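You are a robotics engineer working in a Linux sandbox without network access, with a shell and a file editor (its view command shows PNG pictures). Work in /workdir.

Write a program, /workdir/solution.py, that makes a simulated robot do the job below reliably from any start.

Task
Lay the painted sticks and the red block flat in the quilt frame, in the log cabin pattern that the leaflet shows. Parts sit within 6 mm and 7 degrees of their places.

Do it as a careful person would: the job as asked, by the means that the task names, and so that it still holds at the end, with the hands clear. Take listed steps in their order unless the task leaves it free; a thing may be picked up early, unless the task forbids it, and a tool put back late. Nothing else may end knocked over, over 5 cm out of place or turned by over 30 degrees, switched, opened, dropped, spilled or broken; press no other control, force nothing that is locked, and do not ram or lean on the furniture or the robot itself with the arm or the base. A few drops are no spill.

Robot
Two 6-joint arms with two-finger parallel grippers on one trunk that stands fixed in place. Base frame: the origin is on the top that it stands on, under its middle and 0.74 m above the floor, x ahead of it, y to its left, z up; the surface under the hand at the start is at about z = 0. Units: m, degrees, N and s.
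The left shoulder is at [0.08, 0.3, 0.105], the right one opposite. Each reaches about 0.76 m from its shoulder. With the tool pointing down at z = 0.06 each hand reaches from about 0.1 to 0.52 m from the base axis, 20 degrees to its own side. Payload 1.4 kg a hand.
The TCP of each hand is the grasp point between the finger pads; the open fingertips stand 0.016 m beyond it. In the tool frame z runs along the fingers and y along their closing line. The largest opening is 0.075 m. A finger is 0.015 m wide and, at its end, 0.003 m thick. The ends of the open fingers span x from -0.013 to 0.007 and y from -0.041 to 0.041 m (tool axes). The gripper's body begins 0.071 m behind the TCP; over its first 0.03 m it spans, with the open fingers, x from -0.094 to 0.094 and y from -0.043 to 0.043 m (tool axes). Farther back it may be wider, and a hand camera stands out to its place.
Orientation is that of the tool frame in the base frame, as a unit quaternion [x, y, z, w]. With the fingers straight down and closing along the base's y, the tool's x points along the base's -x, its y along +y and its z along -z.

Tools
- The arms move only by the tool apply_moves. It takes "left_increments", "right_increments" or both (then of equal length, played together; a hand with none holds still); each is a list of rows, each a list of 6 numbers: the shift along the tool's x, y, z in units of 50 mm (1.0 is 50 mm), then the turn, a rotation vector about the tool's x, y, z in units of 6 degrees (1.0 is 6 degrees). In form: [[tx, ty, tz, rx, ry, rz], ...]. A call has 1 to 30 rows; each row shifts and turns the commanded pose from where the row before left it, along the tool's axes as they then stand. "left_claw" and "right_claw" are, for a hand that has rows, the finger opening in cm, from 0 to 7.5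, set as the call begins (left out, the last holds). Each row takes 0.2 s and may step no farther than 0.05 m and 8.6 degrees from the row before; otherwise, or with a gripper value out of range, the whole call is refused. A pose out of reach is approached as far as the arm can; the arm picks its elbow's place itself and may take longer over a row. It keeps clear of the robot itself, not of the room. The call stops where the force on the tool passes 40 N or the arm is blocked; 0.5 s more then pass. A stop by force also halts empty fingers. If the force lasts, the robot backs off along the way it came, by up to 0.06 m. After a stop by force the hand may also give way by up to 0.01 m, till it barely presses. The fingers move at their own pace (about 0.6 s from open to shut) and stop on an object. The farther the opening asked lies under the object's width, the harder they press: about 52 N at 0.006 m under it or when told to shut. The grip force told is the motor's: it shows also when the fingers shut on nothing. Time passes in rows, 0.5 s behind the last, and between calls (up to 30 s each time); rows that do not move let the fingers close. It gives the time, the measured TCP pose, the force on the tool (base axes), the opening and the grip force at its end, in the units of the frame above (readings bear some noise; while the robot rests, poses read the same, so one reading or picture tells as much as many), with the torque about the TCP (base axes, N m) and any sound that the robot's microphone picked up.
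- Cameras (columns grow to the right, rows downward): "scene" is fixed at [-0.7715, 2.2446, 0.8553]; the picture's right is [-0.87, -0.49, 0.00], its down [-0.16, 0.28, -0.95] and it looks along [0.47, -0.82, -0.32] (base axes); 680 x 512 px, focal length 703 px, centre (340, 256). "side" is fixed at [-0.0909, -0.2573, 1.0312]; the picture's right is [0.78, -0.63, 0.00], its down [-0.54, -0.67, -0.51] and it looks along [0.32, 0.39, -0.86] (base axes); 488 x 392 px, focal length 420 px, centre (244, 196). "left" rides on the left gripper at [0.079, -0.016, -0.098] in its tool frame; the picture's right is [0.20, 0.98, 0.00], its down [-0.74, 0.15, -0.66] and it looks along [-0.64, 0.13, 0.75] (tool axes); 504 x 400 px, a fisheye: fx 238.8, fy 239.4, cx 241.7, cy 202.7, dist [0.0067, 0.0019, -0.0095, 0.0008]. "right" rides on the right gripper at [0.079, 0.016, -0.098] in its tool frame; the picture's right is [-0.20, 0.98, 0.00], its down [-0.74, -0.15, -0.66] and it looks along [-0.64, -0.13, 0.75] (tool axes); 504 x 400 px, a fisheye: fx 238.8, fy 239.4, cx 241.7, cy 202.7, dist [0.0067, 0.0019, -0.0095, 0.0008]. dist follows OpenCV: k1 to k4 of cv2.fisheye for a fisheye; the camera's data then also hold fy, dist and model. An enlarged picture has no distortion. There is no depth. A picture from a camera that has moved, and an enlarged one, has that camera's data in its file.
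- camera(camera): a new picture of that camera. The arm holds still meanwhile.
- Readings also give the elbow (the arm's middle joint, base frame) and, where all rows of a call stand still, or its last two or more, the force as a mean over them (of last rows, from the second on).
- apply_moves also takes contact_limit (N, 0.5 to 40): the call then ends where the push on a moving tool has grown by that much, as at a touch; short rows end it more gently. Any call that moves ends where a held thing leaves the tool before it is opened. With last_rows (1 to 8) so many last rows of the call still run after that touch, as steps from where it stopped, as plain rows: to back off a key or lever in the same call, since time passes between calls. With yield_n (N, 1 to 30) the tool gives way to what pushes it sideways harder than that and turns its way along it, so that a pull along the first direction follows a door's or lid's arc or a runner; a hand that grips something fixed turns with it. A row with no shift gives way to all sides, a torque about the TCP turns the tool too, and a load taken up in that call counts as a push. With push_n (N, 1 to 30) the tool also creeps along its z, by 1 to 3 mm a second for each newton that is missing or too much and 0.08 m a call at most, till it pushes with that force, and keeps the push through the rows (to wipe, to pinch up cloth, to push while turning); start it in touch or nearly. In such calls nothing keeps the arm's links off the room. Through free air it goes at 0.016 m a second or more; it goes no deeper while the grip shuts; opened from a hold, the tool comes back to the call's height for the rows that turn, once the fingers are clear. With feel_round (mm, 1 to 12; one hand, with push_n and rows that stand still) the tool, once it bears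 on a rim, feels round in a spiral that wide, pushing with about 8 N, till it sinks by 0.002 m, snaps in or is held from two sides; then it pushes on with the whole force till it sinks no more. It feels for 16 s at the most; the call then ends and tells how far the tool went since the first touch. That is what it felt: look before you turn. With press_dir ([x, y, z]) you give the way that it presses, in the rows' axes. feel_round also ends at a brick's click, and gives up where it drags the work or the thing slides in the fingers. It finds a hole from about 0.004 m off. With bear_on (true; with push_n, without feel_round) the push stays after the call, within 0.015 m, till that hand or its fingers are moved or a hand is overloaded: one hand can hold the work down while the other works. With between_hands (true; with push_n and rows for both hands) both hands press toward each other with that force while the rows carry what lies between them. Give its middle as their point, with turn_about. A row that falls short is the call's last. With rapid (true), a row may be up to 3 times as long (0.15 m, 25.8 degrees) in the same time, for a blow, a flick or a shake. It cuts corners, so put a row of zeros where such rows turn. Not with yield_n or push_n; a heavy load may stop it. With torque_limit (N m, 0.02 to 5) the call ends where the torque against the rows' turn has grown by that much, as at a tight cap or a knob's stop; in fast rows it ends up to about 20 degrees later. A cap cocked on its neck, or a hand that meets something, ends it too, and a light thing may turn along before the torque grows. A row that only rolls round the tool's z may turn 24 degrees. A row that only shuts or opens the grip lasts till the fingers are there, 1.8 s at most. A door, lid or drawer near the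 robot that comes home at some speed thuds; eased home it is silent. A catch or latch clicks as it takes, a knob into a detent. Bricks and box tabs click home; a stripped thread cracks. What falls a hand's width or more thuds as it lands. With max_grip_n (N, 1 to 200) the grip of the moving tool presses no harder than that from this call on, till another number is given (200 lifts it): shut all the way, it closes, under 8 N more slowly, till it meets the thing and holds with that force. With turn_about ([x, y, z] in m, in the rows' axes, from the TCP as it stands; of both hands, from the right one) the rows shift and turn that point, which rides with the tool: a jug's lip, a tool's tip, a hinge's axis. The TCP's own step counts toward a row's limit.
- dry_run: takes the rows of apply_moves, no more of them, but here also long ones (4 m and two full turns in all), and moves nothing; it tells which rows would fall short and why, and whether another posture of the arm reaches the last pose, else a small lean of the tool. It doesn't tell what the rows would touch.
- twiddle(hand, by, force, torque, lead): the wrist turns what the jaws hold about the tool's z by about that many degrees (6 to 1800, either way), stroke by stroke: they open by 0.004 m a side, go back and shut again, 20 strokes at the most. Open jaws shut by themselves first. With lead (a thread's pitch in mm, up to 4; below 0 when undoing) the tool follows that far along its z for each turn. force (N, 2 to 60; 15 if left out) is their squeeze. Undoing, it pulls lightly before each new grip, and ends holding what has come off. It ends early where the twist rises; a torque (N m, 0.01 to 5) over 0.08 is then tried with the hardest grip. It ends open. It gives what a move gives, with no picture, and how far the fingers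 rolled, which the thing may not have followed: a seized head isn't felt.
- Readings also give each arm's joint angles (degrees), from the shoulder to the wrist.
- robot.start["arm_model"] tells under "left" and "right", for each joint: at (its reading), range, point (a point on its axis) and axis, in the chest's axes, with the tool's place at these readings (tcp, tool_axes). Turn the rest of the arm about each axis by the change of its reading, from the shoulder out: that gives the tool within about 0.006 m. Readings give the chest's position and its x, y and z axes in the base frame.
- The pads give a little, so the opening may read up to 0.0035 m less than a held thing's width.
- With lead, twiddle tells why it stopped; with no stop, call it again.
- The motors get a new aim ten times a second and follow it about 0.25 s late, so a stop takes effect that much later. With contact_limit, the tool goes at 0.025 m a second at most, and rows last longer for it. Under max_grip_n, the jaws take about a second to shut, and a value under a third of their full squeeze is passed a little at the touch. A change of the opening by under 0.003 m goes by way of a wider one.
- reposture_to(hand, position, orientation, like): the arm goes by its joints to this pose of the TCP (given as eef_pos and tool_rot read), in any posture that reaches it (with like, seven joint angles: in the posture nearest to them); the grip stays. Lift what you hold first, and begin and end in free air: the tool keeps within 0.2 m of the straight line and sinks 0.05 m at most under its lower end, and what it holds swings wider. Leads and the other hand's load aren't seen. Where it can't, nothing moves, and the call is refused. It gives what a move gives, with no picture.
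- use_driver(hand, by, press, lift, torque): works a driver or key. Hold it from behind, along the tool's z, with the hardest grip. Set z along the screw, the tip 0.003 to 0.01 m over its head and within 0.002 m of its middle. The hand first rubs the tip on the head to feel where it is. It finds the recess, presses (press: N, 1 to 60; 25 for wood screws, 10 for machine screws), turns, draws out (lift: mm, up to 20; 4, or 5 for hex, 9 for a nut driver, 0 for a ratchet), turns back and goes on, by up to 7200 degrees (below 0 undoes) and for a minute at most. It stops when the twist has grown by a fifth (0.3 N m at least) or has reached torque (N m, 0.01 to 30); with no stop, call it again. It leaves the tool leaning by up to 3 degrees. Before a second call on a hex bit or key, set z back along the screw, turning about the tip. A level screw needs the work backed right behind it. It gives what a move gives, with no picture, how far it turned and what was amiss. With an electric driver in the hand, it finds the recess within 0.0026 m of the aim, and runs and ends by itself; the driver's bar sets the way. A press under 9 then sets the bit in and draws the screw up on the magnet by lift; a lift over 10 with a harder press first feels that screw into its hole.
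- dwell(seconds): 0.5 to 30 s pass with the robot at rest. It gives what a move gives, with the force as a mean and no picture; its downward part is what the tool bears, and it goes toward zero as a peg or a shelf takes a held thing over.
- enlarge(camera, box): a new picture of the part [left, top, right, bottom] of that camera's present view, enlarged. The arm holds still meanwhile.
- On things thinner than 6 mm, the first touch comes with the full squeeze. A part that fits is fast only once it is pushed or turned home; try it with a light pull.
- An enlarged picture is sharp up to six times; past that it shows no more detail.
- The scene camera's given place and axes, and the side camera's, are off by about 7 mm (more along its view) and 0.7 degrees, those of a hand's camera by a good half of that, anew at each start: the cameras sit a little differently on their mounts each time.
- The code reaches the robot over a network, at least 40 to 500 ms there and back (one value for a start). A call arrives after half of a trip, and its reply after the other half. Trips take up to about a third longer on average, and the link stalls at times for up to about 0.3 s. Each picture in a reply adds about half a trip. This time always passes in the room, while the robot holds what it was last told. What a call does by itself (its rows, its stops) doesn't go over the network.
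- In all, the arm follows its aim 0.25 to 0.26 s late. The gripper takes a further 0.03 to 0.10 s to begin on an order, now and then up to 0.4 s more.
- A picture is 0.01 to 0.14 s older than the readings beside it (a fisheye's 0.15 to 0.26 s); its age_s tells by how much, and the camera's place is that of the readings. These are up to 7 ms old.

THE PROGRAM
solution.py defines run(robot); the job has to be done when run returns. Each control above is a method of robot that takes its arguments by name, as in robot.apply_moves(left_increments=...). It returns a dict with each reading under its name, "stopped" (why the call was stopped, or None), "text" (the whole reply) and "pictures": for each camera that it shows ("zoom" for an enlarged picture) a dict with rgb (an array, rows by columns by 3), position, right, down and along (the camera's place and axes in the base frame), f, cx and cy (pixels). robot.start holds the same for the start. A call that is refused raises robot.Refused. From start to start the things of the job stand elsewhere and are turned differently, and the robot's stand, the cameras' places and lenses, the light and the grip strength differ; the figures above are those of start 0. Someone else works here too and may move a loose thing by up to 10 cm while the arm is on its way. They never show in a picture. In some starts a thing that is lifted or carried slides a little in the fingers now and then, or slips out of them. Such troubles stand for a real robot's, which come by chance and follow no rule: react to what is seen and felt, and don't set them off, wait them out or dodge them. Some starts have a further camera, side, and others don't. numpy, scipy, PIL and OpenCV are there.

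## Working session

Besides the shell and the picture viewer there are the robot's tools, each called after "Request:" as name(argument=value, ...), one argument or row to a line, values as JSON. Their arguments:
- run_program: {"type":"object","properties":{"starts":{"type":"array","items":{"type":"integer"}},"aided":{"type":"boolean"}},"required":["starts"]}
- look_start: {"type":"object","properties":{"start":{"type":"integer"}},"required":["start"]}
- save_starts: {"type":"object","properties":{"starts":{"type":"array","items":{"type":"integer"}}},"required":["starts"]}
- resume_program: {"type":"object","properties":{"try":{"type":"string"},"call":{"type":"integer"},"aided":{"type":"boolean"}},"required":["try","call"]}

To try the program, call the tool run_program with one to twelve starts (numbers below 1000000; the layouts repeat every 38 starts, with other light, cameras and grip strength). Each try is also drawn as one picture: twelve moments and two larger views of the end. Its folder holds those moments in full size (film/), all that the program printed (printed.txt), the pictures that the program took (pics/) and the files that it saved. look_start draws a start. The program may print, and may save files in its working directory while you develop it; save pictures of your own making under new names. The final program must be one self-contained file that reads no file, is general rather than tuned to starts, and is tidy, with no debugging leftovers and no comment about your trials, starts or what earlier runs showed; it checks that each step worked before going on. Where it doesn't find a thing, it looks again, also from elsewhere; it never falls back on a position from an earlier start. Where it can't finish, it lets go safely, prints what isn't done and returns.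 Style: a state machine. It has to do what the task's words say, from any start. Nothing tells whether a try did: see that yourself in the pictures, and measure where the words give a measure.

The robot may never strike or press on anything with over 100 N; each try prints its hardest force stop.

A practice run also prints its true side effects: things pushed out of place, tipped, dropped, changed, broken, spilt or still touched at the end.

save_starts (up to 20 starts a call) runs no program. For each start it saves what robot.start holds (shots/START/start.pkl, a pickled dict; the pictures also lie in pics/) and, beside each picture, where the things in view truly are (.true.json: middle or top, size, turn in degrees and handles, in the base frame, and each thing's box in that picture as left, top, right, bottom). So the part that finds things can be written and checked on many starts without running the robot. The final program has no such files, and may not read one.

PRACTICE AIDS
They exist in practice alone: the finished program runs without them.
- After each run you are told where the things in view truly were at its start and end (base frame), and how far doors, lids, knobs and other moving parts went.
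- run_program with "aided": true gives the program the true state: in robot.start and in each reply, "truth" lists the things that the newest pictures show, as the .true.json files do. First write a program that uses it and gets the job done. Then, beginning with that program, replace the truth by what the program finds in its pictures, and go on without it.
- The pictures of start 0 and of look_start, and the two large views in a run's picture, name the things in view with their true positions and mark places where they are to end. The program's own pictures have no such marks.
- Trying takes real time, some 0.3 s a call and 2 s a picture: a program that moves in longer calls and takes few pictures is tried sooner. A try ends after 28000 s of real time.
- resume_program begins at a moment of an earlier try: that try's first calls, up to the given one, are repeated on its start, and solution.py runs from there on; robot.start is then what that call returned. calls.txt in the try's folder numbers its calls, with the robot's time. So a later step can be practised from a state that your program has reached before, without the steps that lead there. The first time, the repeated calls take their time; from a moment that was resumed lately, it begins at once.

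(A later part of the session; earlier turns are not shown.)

```bash
cd /workdir; mkdir -p dev v; cat > dev/summ.py <<'E'
import json,glob,pickle,numpy as np
for s in range(40):
    d=pickle.load(open(f'shots/{s}/start.pkl','rb'))
    T={}
    for f in glob.glob(f'shots/{s}/pics/*.true.json'):
        for t in json.load(open(f))['things']: T[t['name']]=t
    fr=T['quilt frame']
    print(s,list(d['pictures']),'frame',fr['centre'],fr['size'],fr['yaw'],len(T),d['left_eef_pos'],d['right_eef_pos'])
    print('    ',' '.join(f"{n.replace(' stick','').replace('short ','s').replace('long ','l')}({t['centre'][0]:.2f},{t['centre'][1]:.2f},{t['foot_top_z'][0]*1000:.0f},{t['size'][0]*1000:.0f})" for n,t in T.items() if n!='quilt frame'))
E
python3 dev/summ.py
```

```text
0 ['scene', 'right', 'left', 'side'] frame [0.278, 0.299, 0.01] [0.213, 0.213, 0.02] 15.0 16 [0.3964, 0.2958, 0.1211] [0.3969, -0.2957, 0.1246]
     red block(0.66,0.56,0,36) syellow(0.65,0.75,0,36) lyellow(0.46,0.35,0,54) steal(0.15,-0.08,0,54) lteal(0.49,0.28,0,72) spink(0.28,0.51,5,72) lpink(0.11,0.53,0,90) spurple(0.24,-0.08,5,90) lpurple(0.37,-0.15,0,108) sbeige(0.51,0.84,0,108) lbeige(0.44,0.53,5,126) sblue(0.12,0.04,0,126) lblue(0.41,-0.07,5,144) swhite(0.29,0.69,5,144) lwhite(0.28,0.62,5,162)
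1 ['scene', 'right', 'left', 'side'] frame [0.213, 0.009, 0.01] [0.213, 0.213, 0.02] 94.0 16 [0.397, 0.296, 0.1274] [0.3965, -0.296, 0.1253]
     red block(0.12,0.20,0,36) syellow(0.38,0.12,0,36) lyellow(0.59,0.42,0,54) steal(0.13,-0.23,0,54) lteal(0.48,0.09,0,72) spink(0.33,0.51,0,72) lpink(0.28,0.27,5,90) spurple(0.25,-0.27,5,90) lpurple(0.38,-0.07,0,108) sbeige(0.27,0.34,5,108) lbeige(0.44,0.21,5,126) sblue(0.30,-0.17,5,126) lblue(0.41,-0.37,5,144) swhite(0.29,0.39,5,144) lwhite(0.40,0.28,5,162)
2 ['scene', 'right', 'left', 'side'] frame [0.368, 0.24, 0.01] [0.213, 0.213, 0.02] 167.0 16 [0.3958, 0.2954, 0.1209] [0.3962, -0.2955, 0.1244]
     red block(0.57,0.57,0,36) syellow(0.22,0.74,0,36) lyellow(0.35,0.76,0,54) steal(0.30,-0.14,5,54) lteal(0.45,0.03,5,72) spink(0.18,0.26,0,72) lpink(0.32,0.64,5,90) spurple(0.11,0.09,0,90) lpurple(0.43,-0.02,5,108) sbeige(0.32,0.57,5,108) lbeige(0.42,0.48,5,126) sblue(0.43,-0.20,0,126) lblue(0.41,-0.12,5,144) swhite(0.12,0.53,0,144) lwhite(0.40,0.54,5,162)
3 ['scene', 'right', 'left', 'side'] frame [0.252, 0.303, 0.01] [0.213, 0.213, 0.02] -90.0 16 [0.1691, 0.5388, 0.1224] [0.397, -0.2961, 0.1247]
     red block(0.59,0.60,0,36) syellow(0.20,0.48,5,36) lyellow(0.25,0.54,5,54) steal(0.42,-0.16,0,54) lteal(0.41,0.10,5,72) spink(0.08,0.58,0,72) lpink(0.24,0.69,5,90) spurple(0.10,0.17,0,90) lpurple(0.39,0.05,5,108) sbeige(0.22,0.64,5,108) lbeige(0.39,0.50,5,126) sblue(0.24,0.06,5,126) lblue(0.37,-0.05,5,144) swhite(0.29,0.80,0,144) lwhite(0.35,0.58,5,162)
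4 ['scene', 'right', 'left', 'side'] frame [0.315, 0.26, 0.01] [0.213, 0.213, 0.02] -91.0 16 [0.3978, 0.2953, 0.1116] [0.3963, -0.2959, 0.1251]
     red block(0.23,0.51,5,36) syellow(0.09,0.46,0,36) lyellow(0.28,0.44,5,54) steal(0.17,0.16,0,54) lteal(0.42,0.04,5,72) spink(0.47,0.30,0,72) lpink(0.61,0.60,0,90) spurple(0.26,-0.12,5,90) lpurple(0.33,-0.00,5,108) sbeige(0.39,0.53,5,108) lbeige(0.43,0.44,5,126) sblue(0.44,0.12,0,126) lblue(0.44,-0.08,5,144) swhite(0.29,0.58,5,144) lwhite(0.34,0.74,0,162)
5 ['scene', 'right', 'left', 'side'] frame [0.209, 0.096, 0.01] [0.213, 0.213, 0.02] -10.0 16 [0.3848, 0.4524, 0.1242] [0.3941, -0.2961, 0.1273]
     red block(0.48,0.15,0,36) syellow(0.48,0.58,0,36) lyellow(0.44,0.28,5,54) steal(0.53,-0.20,0,54) lteal(0.45,-0.12,5,72) spink(0.27,0.37,5,72) lpink(0.35,0.27,5,90) spurple(0.12,-0.17,0,90) lpurple(0.43,-0.17,5,108) sbeige(0.16,0.41,0,108) lbeige(0.29,0.46,5,126) sblue(0.26,-0.24,5,126) lblue(0.46,0.03,0,144) swhite(0.32,0.61,0,144) lwhite(0.46,0.41,5,162)
6 ['scene', 'right', 'left', 'side'] frame [0.308, 0.214, 0.01] [0.213, 0.213, 0.02] -90.0 16 [0.2501, 0.4885, 0.1206] [0.3949, -0.2955, 0.1254]
     red block(0.31,0.72,0,36) syellow(0.57,0.54,0,36) lyellow(0.60,0.67,0,54) steal(0.42,-0.33,0,54) lteal(0.41,0.07,0,72) spink(0.27,0.39,5,72) lpink(0.46,0.58,5,90) spurple(0.37,0.02,5,90) lpurple(0.12,-0.07,0,108) sbeige(0.27,0.46,5,108) lbeige(0.44,0.45,5,126) sblue(0.14,0.07,0,126) lblue(0.36,-0.17,5,144) swhite(0.29,0.58,5,144) lwhite(0.14,0.42,0,162)
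7 ['scene', 'right', 'left', 'side'] frame [0.33, -0.121, 0.01] [0.213, 0.213, 0.02] -95.0 16 [0.3988, 0.2954, 0.1137] [0.3965, -0.2958, 0.1243]
     red block(0.61,0.20,0,36) syellow(0.11,0.03,0,36) lyellow(0.60,0.30,0,54) steal(0.18,-0.35,0,54) lteal(0.45,-0.32,5,72) spink(0.39,0.39,0,72) lpink(0.31,0.03,0,90) spurple(0.26,-0.47,5,90) lpurple(0.33,-0.33,5,108) sbeige(0.26,0.18,5,108) lbeige(0.42,0.14,5,126) sblue(0.28,-0.37,5,126) lblue(0.41,-0.47,5,144) swhite(0.29,0.28,5,144) lwhite(0.49,-0.06,0,162)
8 ['scene', 'right', 'left', 'side'] frame [0.282, 0.226, 0.01] [0.213, 0.213, 0.02] -90.0 16 [0.2482, 0.4883, 0.1253] [0.3969, -0.2947, 0.1245]
     red block(0.21,0.70,0,36) syellow(0.63,0.55,0,36) lyellow(0.50,0.36,0,54) steal(0.23,-0.16,5,54) lteal(0.41,0.04,5,72) spink(0.24,0.45,5,72) lpink(0.36,0.47,5,90) spurple(0.26,-0.12,5,90) lpurple(0.45,0.25,0,108) sbeige(0.51,0.73,0,108) lbeige(0.35,0.36,0,126) sblue(0.28,-0.02,5,126) lblue(0.46,-0.24,0,144) swhite(0.29,0.64,5,144) lwhite(0.39,0.55,5,162)
9 ['scene', 'right', 'left', 'side'] frame [0.313, 0.086, 0.01] [0.213, 0.213, 0.02] -88.0 16 [0.397, 0.2953, 0.1271] [0.3971, -0.2949, 0.1242]
     red block(0.40,0.47,5,36) syellow(0.20,0.23,0,36) lyellow(0.45,0.46,5,54) steal(0.23,-0.12,5,54) lteal(0.48,0.01,0,72) spink(0.23,0.30,5,72) lpink(0.26,0.62,0,90) spurple(0.07,-0.06,0,90) lpurple(0.40,-0.12,5,108) sbeige(0.27,0.43,5,108) lbeige(0.39,0.30,5,126) sblue(0.29,-0.19,5,126) lblue(0.41,-0.29,5,144) swhite(0.29,0.48,5,144) lwhite(0.38,0.38,5,162)
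10 ['scene', 'right', 'left', 'side'] frame [0.328, 0.299, 0.01] [0.213, 0.213, 0.02] -90.0 16 [0.1322, 0.5474, 0.1274] [0.3961, -0.2962, 0.1244]
     red block(0.14,0.48,0,36) syellow(0.56,0.69,0,36) lyellow(0.24,0.60,5,54) steal(0.34,-0.21,0,54) lteal(0.45,0.08,5,72) spink(0.14,0.40,0,72) lpink(0.42,0.66,5,90) spurple(0.10,-0.04,0,90) lpurple(0.41,-0.11,5,108) sbeige(0.07,0.57,0,108) lbeige(0.48,0.32,0,126) sblue(0.43,0.16,0,126) lblue(0.41,-0.07,5,144) swhite(0.40,0.54,5,144) lwhite(0.48,0.78,0,162)
11 ['scene', 'right', 'left', 'side'] frame [0.311, 0.288, 0.01] [0.213, 0.213, 0.02] -88.0 16 [0.1781, 0.5341, 0.1241] [0.398, -0.2955, 0.1242]
     red block(0.48,0.29,0,36) syellow(0.15,0.39,0,36) lyellow(0.39,0.52,5,54) steal(0.14,0.11,0,54) lteal(0.48,0.20,0,72) spink(0.32,0.61,5,72) lpink(0.42,0.51,5,90) spurple(0.25,-0.10,5,90) lpurple(0.45,0.09,5,108) sbeige(0.07,0.49,0,108) lbeige(0.61,0.62,0,126) sblue(0.29,0.03,5,126) lblue(0.42,-0.10,5,144) swhite(0.59,0.77,0,144) lwhite(0.28,0.80,0,162)
12 ['scene', 'right', 'left', 'side'] frame [0.278, 0.277, 0.01] [0.213, 0.213, 0.02] 4.0 16 [0.1793, 0.5349, 0.1222] [0.3975, -0.2961, 0.1255]
     red block(0.40,0.64,5,36) syellow(0.12,0.38,0,36) lyellow(0.32,0.68,5,54) steal(0.12,0.14,0,54) lteal(0.52,0.03,0,72) spink(0.60,0.59,0,72) lpink(0.67,0.71,0,90) spurple(0.27,-0.04,5,90) lpurple(0.43,0.03,5,108) sbeige(0.27,0.64,5,108) lbeige(0.42,0.54,5,126) sblue(0.14,-0.08,0,126) lblue(0.41,-0.07,5,144) swhite(0.12,0.55,0,144) lwhite(0.45,0.64,5,162)
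13 ['scene', 'right', 'left', 'side'] frame [0.217, 0.103, 0.01] [0.213, 0.213, 0.02] 93.0 16 [0.3973, 0.2953, 0.1072] [0.3971, -0.2952, 0.1245]
     red block(0.49,0.14,0,36) syellow(0.43,0.04,0,36) lyellow(0.40,0.58,0,54) steal(0.27,-0.29,5,54) lteal(0.30,-0.07,5,72) spink(0.31,0.29,5,72) lpink(0.43,0.44,5,90) spurple(0.19,-0.16,0,90) lpurple(0.43,-0.17,5,108) sbeige(0.41,0.28,5,108) lbeige(0.29,0.57,0,126) sblue(0.29,-0.16,5,126) lblue(0.42,-0.26,5,144) swhite(0.29,0.48,5,144) lwhite(0.40,0.39,5,162)
14 ['scene', 'right', 'left', 'side'] frame [0.313, 0.083, 0.01] [0.213, 0.213, 0.02] -95.0 16 [0.3946, 0.4315, 0.1229] [0.3978, -0.2957, 0.1247]
     red block(0.38,0.38,5,36) syellow(0.15,0.27,0,36) lyellow(0.38,0.23,0,54) steal(0.33,-0.18,5,54) lteal(0.48,-0.10,5,72) spink(0.46,0.49,5,72) lpink(0.55,0.55,0,90) spurple(0.27,-0.37,0,90) lpurple(0.53,-0.21,0,108) sbeige(0.25,0.41,5,108) lbeige(0.48,0.15,0,126) sblue(0.09,-0.10,0,126) lblue(0.41,-0.27,5,144) swhite(0.29,0.48,5,144) lwhite(0.31,0.54,0,162)
15 ['scene', 'right', 'left', 'side'] frame [0.312, 0.218, 0.01] [0.213, 0.213, 0.02] -93.0 16 [0.3965, 0.2954, 0.1209] [0.3963, -0.2957, 0.1243]
     red block(0.64,0.67,0,36) syellow(0.16,0.31,0,36) lyellow(0.42,0.43,5,54) steal(0.30,-0.20,5,54) lteal(0.43,-0.06,5,72) spink(0.43,0.72,0,72) lpink(0.26,0.43,5,90) spurple(0.26,-0.17,5,90) lpurple(0.48,0.09,0,108) sbeige(0.27,0.54,5,108) lbeige(0.49,0.26,0,126) sblue(0.09,-0.10,0,126) lblue(0.41,-0.17,5,144) swhite(0.29,0.58,5,144) lwhite(0.23,0.65,0,162)
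16 ['scene', 'right', 'left', 'side'] frame [0.292, 0.163, 0.01] [0.213, 0.213, 0.02] 176.0 16 [0.2417, 0.4934, 0.1209] [0.3963, -0.2957, 0.1255]
     red block(0.48,0.60,0,36) syellow(0.14,0.47,0,36) lyellow(0.52,0.51,0,54) steal(0.24,-0.26,5,54) lteal(0.45,-0.07,5,72) spink(0.47,0.21,0,72) lpink(0.26,0.33,5,90) spurple(0.41,-0.34,0,90) lpurple(0.43,-0.12,5,108) sbeige(0.27,0.53,5,108) lbeige(0.42,0.39,5,126) sblue(0.28,0.02,0,126) lblue(0.41,-0.22,5,144) swhite(0.39,0.69,0,144) lwhite(0.39,0.49,5,162)
17 ['scene', 'right', 'left', 'side'] frame [0.238, 0.2, 0.01] [0.213, 0.213, 0.02] 7.0 16 [0.3973, 0.2954, 0.1271] [0.3964, -0.2952, 0.1251]
     red block(0.25,0.69,0,36) syellow(0.47,0.40,5,36) lyellow(0.25,0.52,5,54) steal(0.34,-0.28,0,54) lteal(0.42,0.02,5,72) spink(0.54,0.64,0,72) lpink(0.41,0.72,0,90) spurple(0.24,-0.18,5,90) lpurple(0.43,-0.07,5,108) sbeige(0.28,0.41,5,108) lbeige(0.47,0.21,0,126) sblue(0.12,-0.12,0,126) lblue(0.37,-0.20,5,144) swhite(0.14,0.50,0,144) lwhite(0.40,0.48,5,162)
18 ['scene', 'right', 'left', 'side'] frame [0.327, 0.287, 0.01] [0.213, 0.213, 0.02] -90.0 16 [0.3963, 0.2957, 0.1273] [0.3973, -0.2963, 0.1244]
     red block(0.27,0.48,5,36) syellow(0.37,0.51,5,36) lyellow(0.43,0.55,5,54) steal(0.15,-0.01,0,54) lteal(0.53,0.02,0,72) spink(0.17,0.32,0,72) lpink(0.53,0.83,0,90) spurple(0.31,-0.09,5,90) lpurple(0.43,0.03,5,108) sbeige(0.31,0.64,5,108) lbeige(0.60,0.66,0,126) sblue(0.15,0.19,0,126) lblue(0.45,-0.15,0,144) swhite(0.29,0.69,5,144) lwhite(0.12,0.45,0,162)
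19 ['scene', 'right', 'left', 'side'] frame [0.314, 0.267, 0.01] [0.213, 0.213, 0.02] -176.0 16 [0.2134, 0.5138, 0.1111] [0.3936, -0.2958, 0.1259]
     red block(0.48,0.31,0,36) syellow(0.31,0.46,5,36) lyellow(0.41,0.61,5,54) steal(0.22,0.11,0,54) lteal(0.48,0.16,0,72) spink(0.59,0.63,0,72) lpink(0.15,0.44,0,90) spurple(0.27,-0.17,5,90) lpurple(0.43,-0.04,5,108) sbeige(0.31,0.72,0,108) lbeige(0.42,0.48,5,126) sblue(0.28,-0.03,5,126) lblue(0.41,-0.14,5,144) swhite(0.28,0.57,5,144) lwhite(0.40,0.54,5,162)
20 ['scene', 'right', 'left', 'side'] frame [0.311, 0.247, 0.01] [0.213, 0.213, 0.02] -95.0 16 [0.3971, 0.2954, 0.1272] [0.3959, -0.2954, 0.1246]
     red block(0.38,0.43,5,36) syellow(0.33,0.65,5,36) lyellow(0.59,0.58,0,54) steal(0.14,0.10,0,54) lteal(0.48,0.16,0,72) spink(0.48,0.35,0,72) lpink(0.24,0.64,5,90) spurple(0.12,0.00,0,90) lpurple(0.44,-0.03,5,108) sbeige(0.33,0.81,0,108) lbeige(0.52,0.72,0,126) sblue(0.29,-0.03,5,126) lblue(0.42,-0.13,5,144) swhite(0.11,0.48,0,144) lwhite(0.42,0.57,5,162)
21 ['scene', 'right', 'left', 'side'] frame [0.315, 0.173, 0.01] [0.213, 0.213, 0.02] -89.0 16 [0.3965, 0.2955, 0.1274] [0.3968, -0.2958, 0.1242]
     red block(0.48,0.17,0,36) syellow(0.14,0.35,0,36) lyellow(0.32,0.58,5,54) steal(0.36,0.01,5,54) lteal(0.25,-0.00,5,72) spink(0.31,0.38,5,72) lpink(0.65,0.56,0,90) spurple(0.17,-0.21,0,90) lpurple(0.43,-0.07,5,108) sbeige(0.27,0.54,5,108) lbeige(0.42,0.43,5,126) sblue(0.31,-0.22,5,126) lblue(0.49,-0.34,0,144) swhite(0.27,0.72,0,144) lwhite(0.40,0.48,5,162)
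22 ['scene', 'right', 'left', 'side'] frame [0.302, 0.223, 0.01] [0.213, 0.213, 0.02] -88.0 16 [0.2212, 0.5096, 0.1232] [0.3971, -0.2952, 0.1246]
     red block(0.10,0.45,0,36) syellow(0.30,0.49,5,36) lyellow(0.52,0.52,0,54) steal(0.32,0.07,5,54) lteal(0.24,0.06,5,72) spink(0.22,0.48,5,72) lpink(0.38,0.47,5,90) spurple(0.25,-0.23,0,90) lpurple(0.48,0.04,5,108) sbeige(0.15,0.20,0,108) lbeige(0.63,0.58,0,126) sblue(0.11,0.07,0,126) lblue(0.41,-0.12,5,144) swhite(0.31,0.63,5,144) lwhite(0.27,0.75,0,162)
23 ['scene', 'right', 'left', 'side'] frame [0.399, 0.203, 0.01] [0.213, 0.213, 0.02] -92.0 16 [0.3969, 0.2957, 0.1152] [0.3977, -0.2954, 0.1275]
     red block(0.18,0.28,0,36) syellow(0.11,0.52,0,36) lyellow(0.42,0.56,5,54) steal(0.29,-0.32,0,54) lteal(0.29,0.01,5,72) spink(0.45,0.50,5,72) lpink(0.37,0.38,5,90) spurple(0.11,-0.07,0,90) lpurple(0.41,-0.04,5,108) sbeige(0.61,0.51,0,108) lbeige(0.43,0.45,5,126) sblue(0.27,-0.09,5,126) lblue(0.41,-0.17,5,144) swhite(0.23,0.71,0,144) lwhite(0.30,0.52,5,162)
24 ['scene', 'right', 'left', 'side'] frame [0.318, 0.275, 0.01] [0.213, 0.213, 0.02] -90.0 16 [0.1689, 0.5374, 0.1233] [0.3958, -0.2957, 0.1245]
     red block(0.53,0.59,0,36) syellow(0.16,0.34,0,36) lyellow(0.41,0.51,5,54) steal(0.14,0.22,0,54) lteal(0.46,0.12,5,72) spink(0.30,0.47,5,72) lpink(0.41,0.43,0,90) spurple(0.36,-0.15,0,90) lpurple(0.43,0.03,5,108) sbeige(0.08,0.49,0,108) lbeige(0.42,0.81,0,126) sblue(0.11,0.07,0,126) lblue(0.42,-0.07,5,144) swhite(0.29,0.64,5,144) lwhite(0.40,0.58,5,162)
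25 ['scene', 'right', 'left', 'side'] frame [0.314, 0.168, 0.01] [0.213, 0.213, 0.02] -89.0 16 [0.2362, 0.501, 0.1255] [0.3943, -0.2958, 0.1288]
     red block(0.16,0.17,0,36) syellow(0.40,0.42,5,36) lyellow(0.47,0.66,0,54) steal(0.10,-0.13,0,54) lteal(0.43,0.03,5,72) spink(0.46,0.55,5,72) lpink(0.34,0.37,5,90) spurple(0.38,-0.05,5,90) lpurple(0.43,-0.29,0,108) sbeige(0.34,0.49,5,108) lbeige(0.35,0.52,5,126) sblue(0.47,0.15,0,126) lblue(0.43,-0.19,5,144) swhite(0.28,0.57,5,144) lwhite(0.66,0.52,0,162)
26 ['scene', 'right', 'left', 'side'] frame [0.265, 0.245, 0.01] [0.213, 0.213, 0.02] -90.0 16 [0.3967, 0.2957, 0.1209] [0.3966, -0.2958, 0.1244]
     red block(0.19,0.55,5,36) syellow(0.29,0.59,5,36) lyellow(0.59,0.58,0,54) steal(0.33,-0.22,0,54) lteal(0.38,0.05,5,72) spink(0.29,0.38,0,72) lpink(0.35,0.61,5,90) spurple(0.29,0.11,0,90) lpurple(0.44,0.22,0,108) sbeige(0.20,0.62,5,108) lbeige(0.41,0.46,5,126) sblue(0.35,-0.11,5,126) lblue(0.18,-0.22,0,144) swhite(0.04,0.50,0,144) lwhite(0.35,0.54,5,162)
27 ['scene', 'right', 'left', 'side'] frame [0.32, 0.179, 0.01] [0.213, 0.213, 0.02] -86.0 16 [0.3971, 0.2957, 0.1261] [0.3977, -0.2957, 0.1239]
     red block(0.24,0.37,5,36) syellow(0.22,0.53,5,36) lyellow(0.47,0.69,0,54) steal(0.27,-0.07,5,54) lteal(0.24,-0.15,5,72) spink(0.23,0.65,0,72) lpink(0.32,0.37,5,90) spurple(0.43,-0.16,5,90) lpurple(0.25,0.01,5,108) sbeige(0.66,0.52,0,108) lbeige(0.41,0.43,5,126) sblue(0.11,-0.09,0,126) lblue(0.35,-0.20,5,144) swhite(0.35,0.58,5,144) lwhite(0.40,0.48,5,162)
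28 ['scene', 'right', 'left', 'side'] frame [0.327, 0.186, 0.01] [0.213, 0.213, 0.02] -92.0 16 [0.2485, 0.4872, 0.1207] [0.3968, -0.2959, 0.1247]
     red block(0.35,0.54,5,36) syellow(0.14,0.34,0,36) lyellow(0.23,0.41,5,54) steal(0.45,0.00,5,54) lteal(0.46,0.22,0,72) spink(0.15,0.25,0,72) lpink(0.52,0.66,0,90) spurple(0.14,-0.09,0,90) lpurple(0.43,-0.08,5,108) sbeige(0.33,0.67,0,108) lbeige(0.30,0.45,5,126) sblue(0.29,-0.08,5,126) lblue(0.40,-0.17,5,144) swhite(0.63,0.66,0,144) lwhite(0.32,0.33,0,162)
29 ['scene', 'right', 'left', 'side'] frame [0.315, 0.195, 0.01] [0.213, 0.213, 0.02] -90.0 16 [0.3975, 0.2954, 0.1263] [0.3942, -0.2953, 0.1285]
     red block(0.40,0.55,5,36) syellow(0.12,0.45,0,36) lyellow(0.43,0.39,5,54) steal(0.40,-0.37,0,54) lteal(0.45,0.00,5,72) spink(0.31,0.52,5,72) lpink(0.48,0.25,0,90) spurple(0.43,-0.25,0,90) lpurple(0.43,-0.07,5,108) sbeige(0.26,0.56,5,108) lbeige(0.42,0.43,5,126) sblue(0.28,-0.07,5,126) lblue(0.41,-0.17,5,144) swhite(0.51,0.76,0,144) lwhite(0.57,0.48,0,162)
30 ['scene', 'right', 'left', 'side'] frame [0.35, -0.115, 0.01] [0.213, 0.213, 0.02] 99.0 16 [0.398, 0.2954, 0.1197] [0.3963, -0.2958, 0.1239]
     red block(0.50,-0.10,0,36) syellow(0.12,0.15,0,36) lyellow(0.36,0.35,0,54) steal(0.46,-0.49,5,54) lteal(0.45,-0.32,5,72) spink(0.14,-0.12,0,72) lpink(0.61,0.18,0,90) spurple(0.25,-0.50,5,90) lpurple(0.43,-0.37,5,108) sbeige(0.30,0.21,5,108) lbeige(0.12,-0.01,0,126) sblue(0.18,-0.25,0,126) lblue(0.34,-0.62,0,144) swhite(0.30,0.27,5,144) lwhite(0.33,0.10,5,162)
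31 ['scene', 'right', 'left', 'side'] frame [0.312, 0.178, 0.01] [0.213, 0.213, 0.02] -91.0 16 [0.2317, 0.5028, 0.1268] [0.3983, -0.2957, 0.1244]
     red block(0.39,0.36,5,36) syellow(0.52,0.66,0,36) lyellow(0.28,0.36,5,54) steal(0.15,0.21,0,54) lteal(0.48,0.07,0,72) spink(0.27,0.47,5,72) lpink(0.43,0.52,5,90) spurple(0.26,-0.17,5,90) lpurple(0.45,-0.01,5,108) sbeige(0.34,0.67,0,108) lbeige(0.41,0.42,5,126) sblue(0.11,-0.09,0,126) lblue(0.41,-0.17,5,144) swhite(0.33,0.58,5,144) lwhite(0.40,0.47,5,162)
32 ['scene', 'right', 'left', 'side'] frame [0.312, 0.079, 0.01] [0.213, 0.213, 0.02] -93.0 16 [0.396, 0.2955, 0.1195] [0.3981, -0.2957, 0.1244]
     syellow(0.46,0.47,5,36) lyellow(0.60,0.36,0,54) steal(0.15,-0.22,0,54) lteal(0.25,-0.10,5,72) spink(0.30,0.42,5,72) lpink(0.27,0.23,0,90) spurple(0.26,-0.27,5,90) lpurple(0.43,-0.15,5,108) sbeige(0.15,0.36,0,108) lbeige(0.45,0.35,5,126) sblue(0.29,-0.20,5,126) lblue(0.36,-0.43,0,144) swhite(0.31,0.62,0,144) lwhite(0.51,0.61,0,162) sblack(0.13,0.05,0,162)
33 ['scene', 'right', 'left', 'side'] frame [0.359, 0.29, 0.01] [0.213, 0.213, 0.02] -92.0 16 [0.1994, 0.523, 0.1235] [0.3936, -0.2955, 0.1259]
     red block(0.26,0.64,5,36) syellow(0.13,0.63,0,36) lyellow(0.61,0.66,0,54) steal(0.52,0.02,0,54) lteal(0.45,-0.16,0,72) spink(0.15,0.40,0,72) lpink(0.44,0.79,0,90) spurple(0.34,-0.16,0,90) lpurple(0.34,0.10,5,108) sbeige(0.26,0.51,5,108) lbeige(0.12,0.52,0,126) sblue(0.27,0.04,5,126) lblue(0.31,-0.07,5,144) swhite(0.41,0.52,5,144) lwhite(0.40,0.58,5,162)
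34 ['scene', 'right', 'left', 'side'] frame [0.335, 0.275, 0.01] [0.213, 0.213, 0.02] 4.0 16 [0.1311, 0.5474, 0.1197] [0.3977, -0.2955, 0.1247]
     red block(0.28,0.48,5,36) syellow(0.43,0.43,0,36) lyellow(0.59,0.56,0,54) steal(0.15,0.01,0,54) lteal(0.51,0.25,0,72) spink(0.14,0.41,0,72) lpink(0.48,0.80,0,90) spurple(0.44,-0.21,0,90) lpurple(0.43,0.03,5,108) sbeige(0.27,0.64,5,108) lbeige(0.42,0.54,5,126) sblue(0.13,0.13,0,126) lblue(0.41,-0.07,5,144) swhite(0.25,0.80,0,144) lwhite(0.40,0.58,5,162)
35 ['scene', 'right', 'left', 'side'] frame [0.275, 0.302, 0.01] [0.213, 0.213, 0.02] -96.0 16 [0.1898, 0.6284, 0.1194] [0.3967, -0.2961, 0.1247]
     red block(0.14,0.50,0,36) syellow(0.48,0.42,0,36) lyellow(0.38,0.67,5,54) steal(0.16,-0.09,0,54) lteal(0.45,0.31,0,72) spink(0.35,0.79,0,72) lpink(0.24,0.65,5,90) spurple(0.30,0.02,5,90) lpurple(0.45,0.07,5,108) sbeige(0.32,0.50,5,108) lbeige(0.42,0.54,5,126) sblue(0.09,0.14,0,126) lblue(0.41,-0.07,5,144) swhite(0.53,0.73,0,144) lwhite(0.40,0.58,5,162)
36 ['scene', 'right', 'left', 'side'] frame [0.232, 0.124, 0.01] [0.213, 0.213, 0.02] -88.0 16 [0.3967, 0.2951, 0.129] [0.3968, -0.2963, 0.1245]
     red block(0.46,0.25,0,36) syellow(0.13,0.37,0,36) lyellow(0.39,0.27,0,54) steal(0.13,-0.08,0,54) lteal(0.45,-0.07,5,72) spink(0.44,0.65,0,72) lpink(0.26,0.61,0,90) spurple(0.34,-0.27,5,90) lpurple(0.43,-0.12,5,108) sbeige(0.26,0.36,5,108) lbeige(0.47,0.12,0,126) sblue(0.28,-0.12,5,126) lblue(0.41,-0.22,5,144) swhite(0.29,0.54,5,144) lwhite(0.40,0.43,5,162)
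37 ['scene', 'right', 'left', 'side'] frame [0.329, 0.302, 0.01] [0.213, 0.213, 0.02] -95.0 16 [0.1043, 0.6394, 0.1277] [0.3978, -0.2951, 0.1288]
     red block(0.53,0.56,0,36) syellow(0.15,0.49,0,36) lyellow(0.64,0.68,0,54) steal(0.12,0.18,0,54) lteal(0.46,-0.08,5,72) spink(0.14,0.41,0,72) lpink(0.37,0.79,0,90) spurple(0.26,-0.08,5,90) lpurple(0.42,0.16,0,108) sbeige(0.24,0.53,5,108) lbeige(0.42,0.54,5,126) sblue(0.28,0.01,5,126) lblue(0.39,-0.12,5,144) swhite(0.47,0.87,0,144) lwhite(0.42,0.69,5,162)
38 ['scene', 'right', 'left', 'side'] frame [0.278, 0.299, 0.01] [0.213, 0.213, 0.02] 15.0 16 [0.3964, 0.2958, 0.1211] [0.3968, -0.2957, 0.1244]
     red block(0.66,0.56,0,36) syellow(0.65,0.75,0,36) lyellow(0.46,0.35,0,54) steal(0.15,-0.08,0,54) lteal(0.49,0.28,0,72) spink(0.28,0.51,5,72) lpink(0.11,0.53,0,90) spurple(0.24,-0.08,5,90) lpurple(0.37,-0.15,0,108) sbeige(0.51,0.84,0,108) lbeige(0.44,0.53,5,126) sblue(0.12,0.04,0,126) lblue(0.41,-0.07,5,144) swhite(0.29,0.69,5,144) lwhite(0.28,0.62,5,162)
39 ['scene', 'right', 'left', 'side'] frame [0.213, 0.009, 0.01] [0.213, 0.213, 0.02] 94.0 16 [0.3965, 0.2958, 0.1273] [0.3964, -0.2957, 0.1253]
     red block(0.12,0.20,0,36) syellow(0.38,0.12,0,36) lyellow(0.59,0.42,0,54) steal(0.13,-0.23,0,54) lteal(0.48,0.09,0,72) spink(0.33,0.51,0,72) lpink(0.28,0.27,5,90) spurple(0.25,-0.27,5,90) lpurple(0.38,-0.07,0,108) sbeige(0.27,0.34,5,108) lbeige(0.44,0.21,5,126) sblue(0.30,-0.17,5,126) lblue(0.41,-0.37,5,144) swhite(0.29,0.39,5,144) lwhite(0.40,0.28,5,162)
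```

```bash
cd /workdir; cat > dev/mont.py <<'E'
import sys,cv2,numpy as np
def mont(files,out,cols=2,scale=1.0):
    ims=[cv2.imread(f) for f in files]
    ims=[cv2.resize(i,None,fx=scale,fy=scale,interpolation=cv2.INTER_CUBIC if scale>1 else cv2.INTER_AREA) for i in ims]
    h=max(i.shape[0] for i in ims);w=max(i.shape[1] for i in ims)
    rows=(len(ims)+cols-1)//cols
    M=np.zeros((rows*h,cols*w,3),np.uint8)
    for k,i in enumerate(ims):
        M[k//cols*h:k//cols*h+i.shape[0],k%cols*w:k%cols*w+i.shape[1]]=i
    cv2.imwrite(out,M)
if __name__=='__main__':
    mont(sys.argv[4:],sys.argv[1],int(sys.argv[2]),float(sys.argv[3]))
E
python3 dev/mont.py v/a.png 1 3 shots/0/pics/000_side.png; python3 dev/mont.py v/b.png 3 1.2 shots/{1,2,3,4,5,7}/pics/000_side.png;  python3 dev/mont.py v/c.png 3 1.0 shots/{0,1,2,3,4,5}/pics/000_left.png
```

```text
(no output)
```

View /workdir/v/a.png

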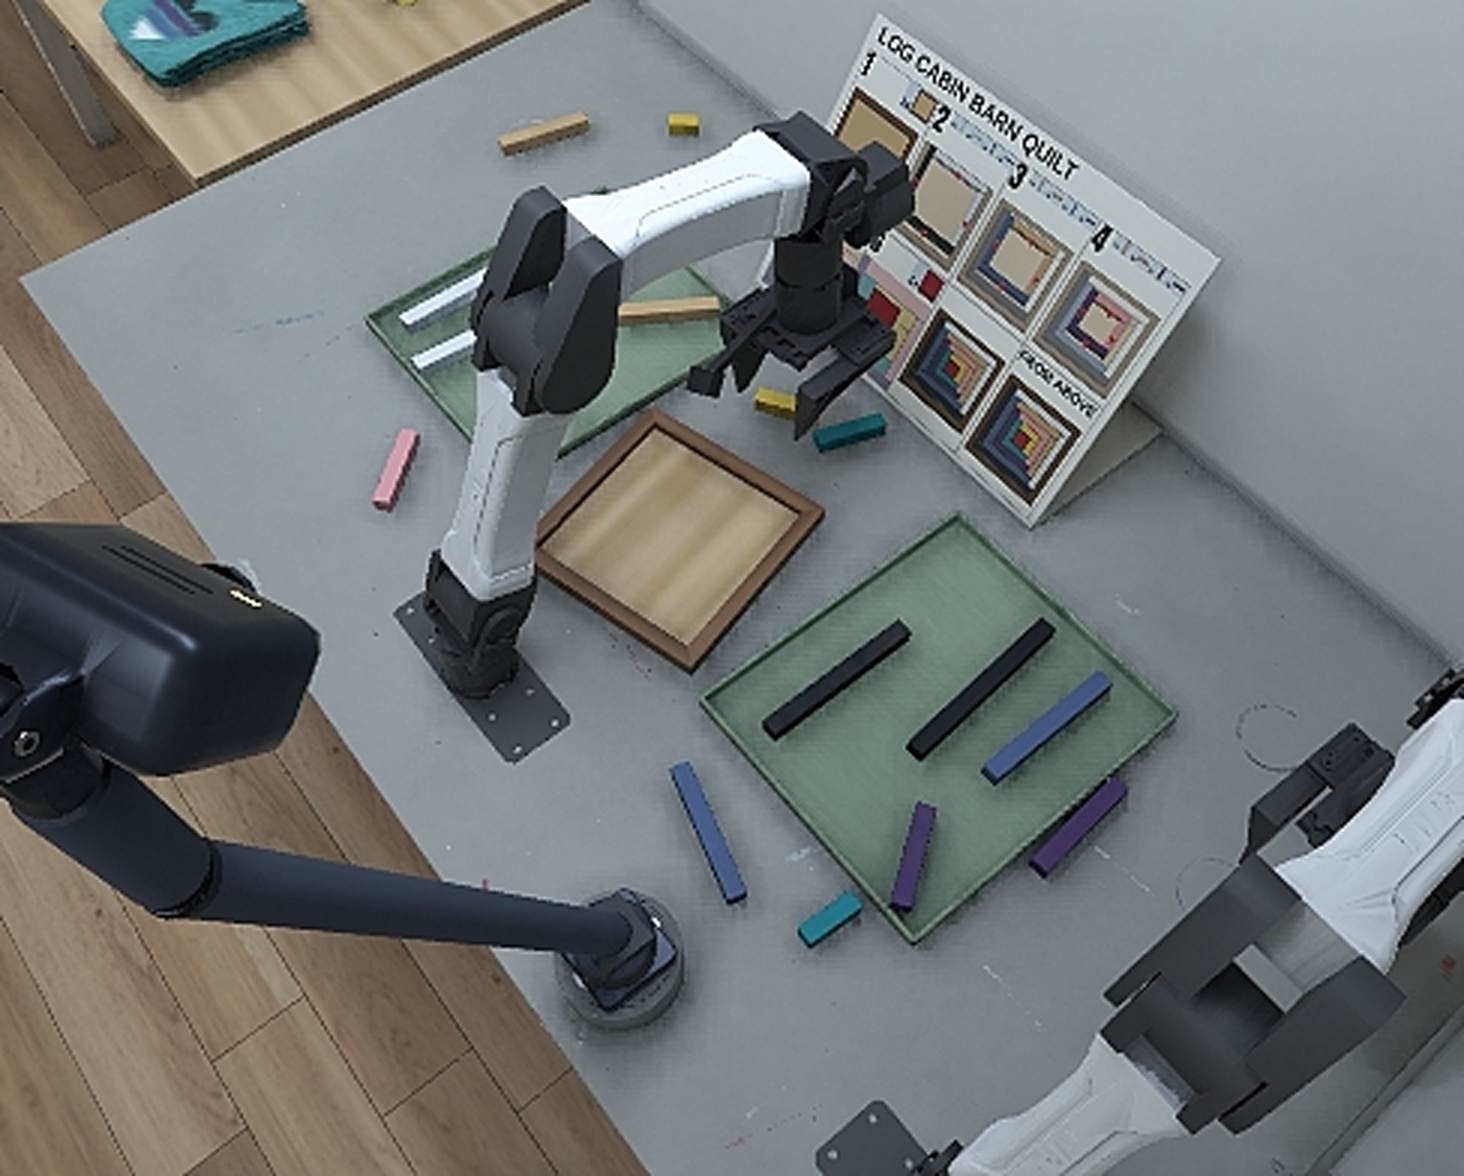

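View /workdir/v/b.png

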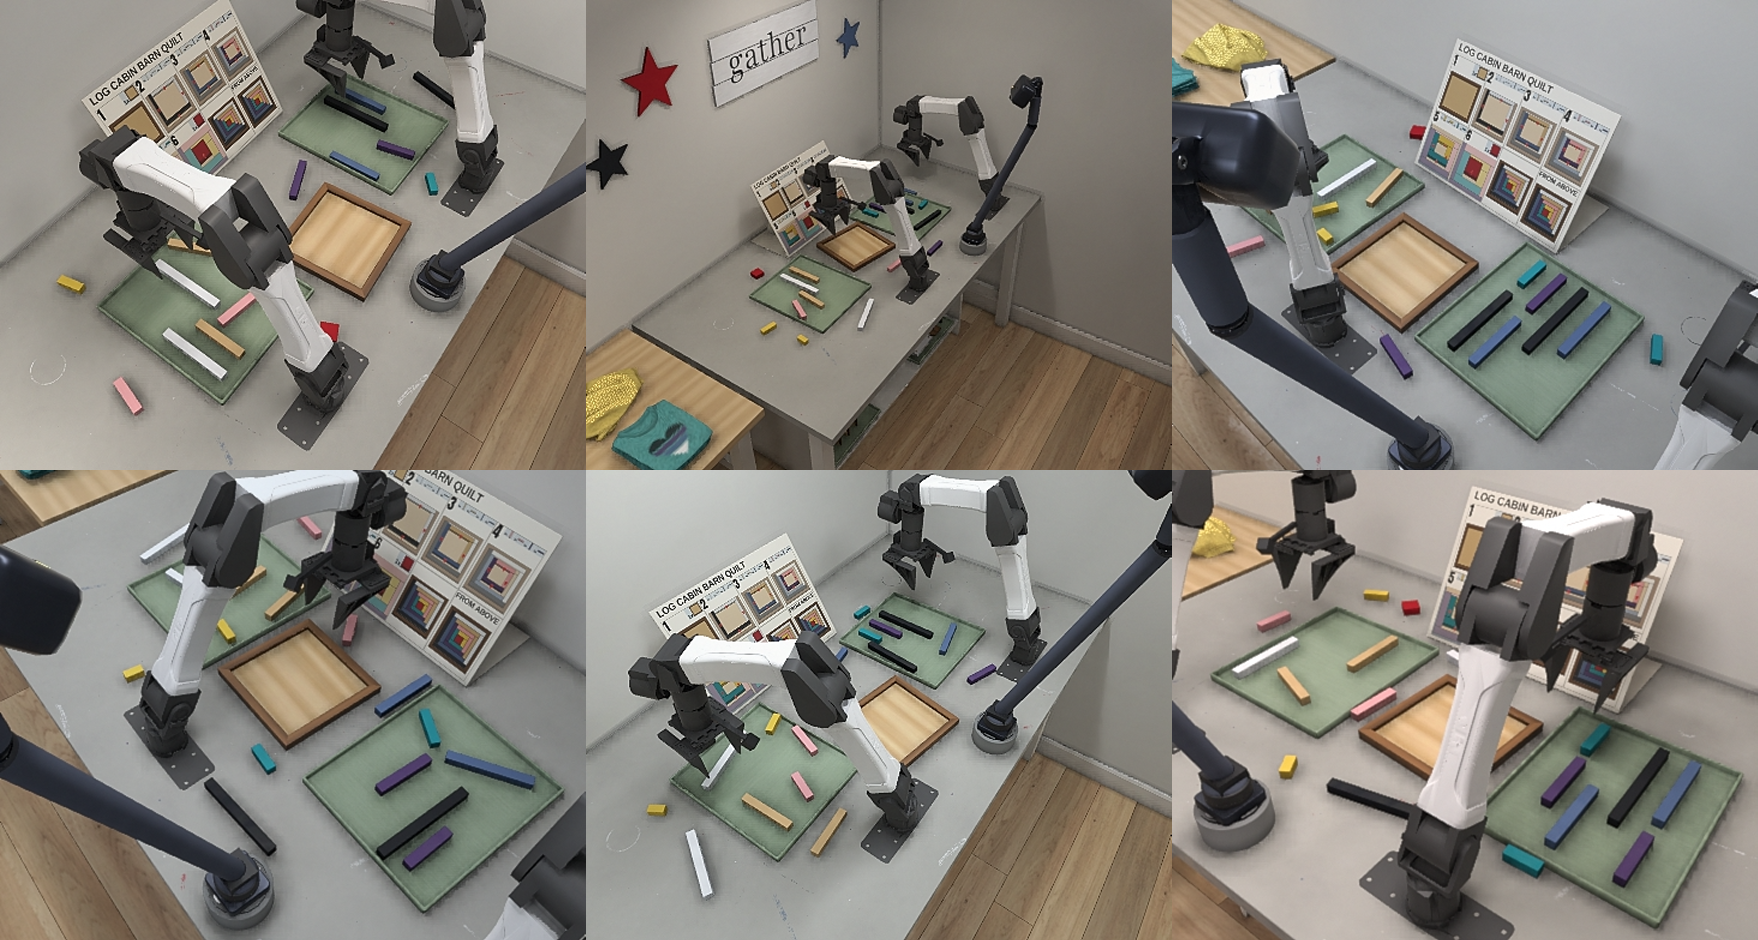

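View /workdir/v/c.png

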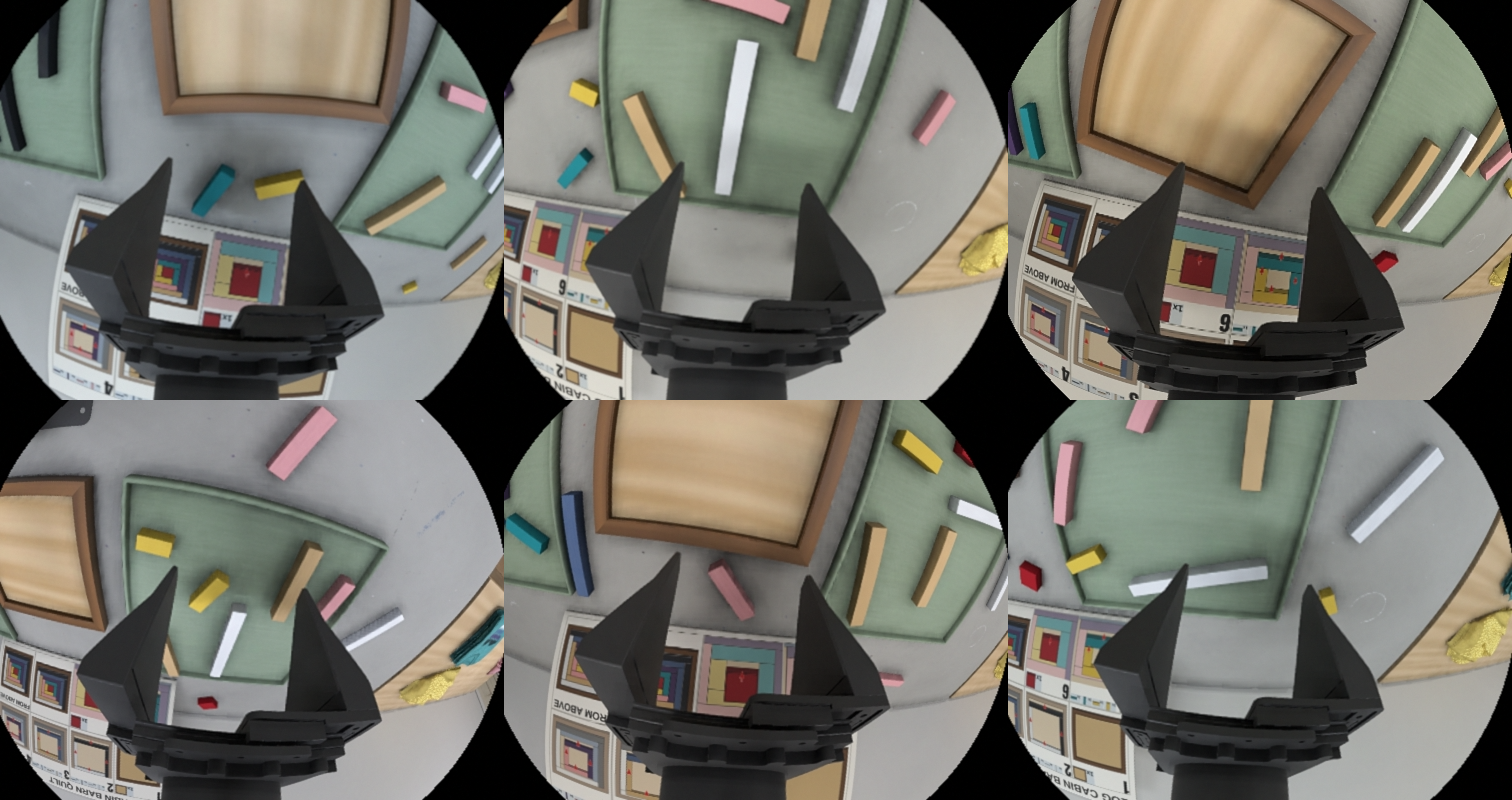

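```bash
cd /workdir; cat > solution.py <<'E'
import numpy as np
def run(robot):
    r=robot.enlarge(camera='side',box=[190,20,390,220])
    print(r['text']); print({k:(v if k!='rgb' else v.shape) for k,v in r['pictures']['zoom'].items()})
    for box in ([205,25,295,115],[285,45,375,145],[195,90,285,180],[265,120,355,210]):
        r=robot.enlarge(camera='side',box=box)
    r=robot.enlarge(camera='left',box=[150,100,350,260])
    print(r['text']); print({k:(v if k!='rgb' else v.shape) for k,v in r['pictures']['zoom'].items()})
    r=robot.camera(camera='left')
    print(r['text']); print(r.keys())
    print(dir(robot))
E
```

```text
(no output)
```

Request:
run_program(
  starts=[3],
)

```text
start 3: the program ran to its end; ended at 3 s after 7 calls; force stops 0; side effects: none; picture: runs/003_start3/film.png
truly, at the start (base frame, m): quilt frame middle [0.252, 0.303, 0.01], turned -90.0 degrees; red block middle [0.588, 0.597, 0.009], turned 30.0 degrees; short yellow stick middle [0.202, 0.481, 0.014], turned -96.0 degrees; long yellow stick middle [0.254, 0.544, 0.014], turned 153.0 degrees; short teal stick middle [0.42, -0.164, 0.009], turned 27.0 degrees; long teal stick middle [0.407, 0.102, 0.014], turned -1.0 degrees; short pink stick middle [0.079, 0.584, 0.009], turned 161.0 degrees; long pink stick middle [0.242, 0.692, 0.014], turned -7.0 degrees; short purple stick middle [0.104, 0.167, 0.009], turned -105.0 degrees; long purple stick middle [0.388, 0.052, 0.014], turned -1.0 degrees; short beige stick middle [0.222, 0.635, 0.014], turned 0.0 degrees; long beige stick middle [0.389, 0.502, 0.014], turned 14.0 degrees; short blue stick middle [0.241, 0.055, 0.014], turned -1.0 degrees; long blue stick middle [0.368, -0.047, 0.014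], turned -1.0 degrees; short white stick middle [0.292, 0.798, 0.009], turned -31.0 degrees; long white stick middle [0.351, 0.585, 0.014], turned 0.0 degrees
truly, at the end (base frame, m): quilt frame middle [0.252, 0.303, 0.01], turned -90.0 degrees; red block middle [0.588, 0.597, 0.009], turned 30.0 degrees; short yellow stick middle [0.202, 0.481, 0.014], turned -96.0 degrees; long yellow stick middle [0.254, 0.544, 0.014], turned 153.0 degrees; short teal stick middle [0.42, -0.164, 0.009], turned 27.0 degrees; long teal stick middle [0.407, 0.102, 0.014], turned -1.0 degrees; short pink stick middle [0.079, 0.584, 0.009], turned 161.0 degrees; long pink stick middle [0.242, 0.692, 0.014], turned -7.0 degrees; short purple stick middle [0.104, 0.167, 0.009], turned -105.0 degrees; long purple stick middle [0.388, 0.052, 0.014], turned -1.0 degrees; short beige stick middle [0.222, 0.635, 0.014], turned 0.0 degrees; long beige stick middle [0.389, 0.502, 0.014], turned 14.0 degrees; short blue stick middle [0.241, 0.055, 0.014], turned -1.0 degrees; long blue stick middle [0.368, -0.047, 0.014], turned -1.0 degrees; short white stick middle [0.292, 0.798, 0.009], turned -31.0 degrees; long white stick middle [0.351, 0.585, 0.014], turned 0.0 degrees
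1.96 times; it has an f, cx and cy of its own
{'position': array([-0.2387, -0.3061,  0.9033]), 'right': array([ 0.6679, -0.7443,  0.    ]), 'down': array([-0.5345, -0.4796, -0.6959]), 'along': array([ 0.5179,  0.4648, -0.7181]), 'f': 971.3, 'cx': 153.8, 'cy': 345.0, 'age_s': 0.101, 'rgb': (392, 488, 3)}
2.21 times; it has an f, cx and cy of its own
{'position': array([0.0912, 0.5213, 0.2203]), 'right': array([-0.2076,  0.9781,  0.0109]), 'down': array([0.7421, 0.1502, 0.6533]), 'along': array([ 0.6374,  0.1438, -0.7571]), 'f': 528.6, 'cx': 228.0, 'cy': 313.0, 'age_s': 0.22, 'rgb': (504, 504, 3)}
taken
dict_keys(['stopped', 'text', 'taken', 'pictures'])
['Refused', '__class__', '__delattr__', '__dict__', '__dir__', '__doc__', '__eq__', '__firstlineno__', '__format__', '__ge__', '__getattr__', '__getattribute__', '__getstate__', '__gt__', '__hash__', '__init__', '__init_subclass__', '__le__', '__lt__', '__module__', '__ne__', '__new__', '__reduce__', '__reduce_ex__', '__repr__', '__setattr__', '__sizeof__', '__static_attributes__', '__str__', '__subclasshook__', '__weakref__', '_answer', '_n', 'start']
```

```bash
cd /workdir; ls -R runs/003_start3; cat runs/003_start3/calls.txt; cat runs/003_start3/pics/*zoom*.json | head -c 2000;  python3 dev/mont.py v/a.png 2 1.8 $(ls runs/003_start3/pics/*zoom*.png | sed -n 2,5p)
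```

```text
runs/003_start3:
calls.txt
film
film.png
pics
printed.txt
solution.py

runs/003_start3/film:
00_0s.png
01_0s.png
02_0s.png
03_0s.png
04_0s.png
05_0s.png
06_3s.png
07_3s.png
08_3s.png
09_3s.png
10_3s.png
11_3s.png

runs/003_start3/pics:
000_left.json
000_left.png
000_right.json
000_right.png
000_scene.json
000_scene.png
000_side.json
000_side.png
001_zoom.json
001_zoom.png
002_zoom.json
002_zoom.png
003_zoom.json
003_zoom.png
004_zoom.json
004_zoom.png
005_zoom.json
005_zoom.png
006_zoom.json
006_zoom.png
007_left.json
007_left.png
1 0.2 s enlarge
2 0.7 s enlarge
3 1.1 s enlarge
4 1.6 s enlarge
5 2.0 s enlarge
6 2.5 s enlarge
7 3.0 s camera
{"position": [-0.2387, -0.3061, 0.9033], "right": [0.6679, -0.7443, 0.0], "down": [-0.5345, -0.4796, -0.6959], "along": [0.5179, 0.4648, -0.7181], "f": 971.3, "cx": 153.8, "cy": 345.0, "age_s": 0.101}{"position": [-0.2387, -0.3061, 0.9033], "right": [0.6679, -0.7443, 0.0], "down": [-0.5345, -0.4796, -0.6959], "along": [0.5179, 0.4648, -0.7181], "f": 2158.5, "cx": 217.9, "cy": 744.8, "age_s": 0.104}{"position": [-0.2387, -0.3061, 0.9033], "right": [0.6679, -0.7443, 0.0], "down": [-0.5345, -0.4796, -0.6959], "along": [0.5179, 0.4648, -0.7181], "f": 1942.6, "cx": -93.1, "cy": 591.9, "age_s": 0.108}{"position": [-0.2387, -0.3061, 0.9033], "right": [0.6679, -0.7443, 0.0], "down": [-0.5345, -0.4796, -0.6959], "along": [0.5179, 0.4648, -0.7181], "f": 2158.5, "cx": 261.4, "cy": 461.7, "age_s": 0.101}{"position": [-0.2387, -0.3061, 0.9033], "right": [0.6679, -0.7443, 0.0], "down": [-0.5345, -0.4796, -0.6959], "along": [0.5179, 0.4648, -0.7181], "f": 2158.5, "cx": -43.5, "cy": 331.0, "age_s": 0.085}{"position": [0.0912, 0.5213, 0.2203], "right": [-0.2076, 0.9781, 0.0109], "down": [0.7421, 0.1502, 0.6533], "along": [0.6374, 0.1438, -0.7571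], "f": 528.6, "cx": 228.0, "cy": 313.0, "age_s": 0.22}
```

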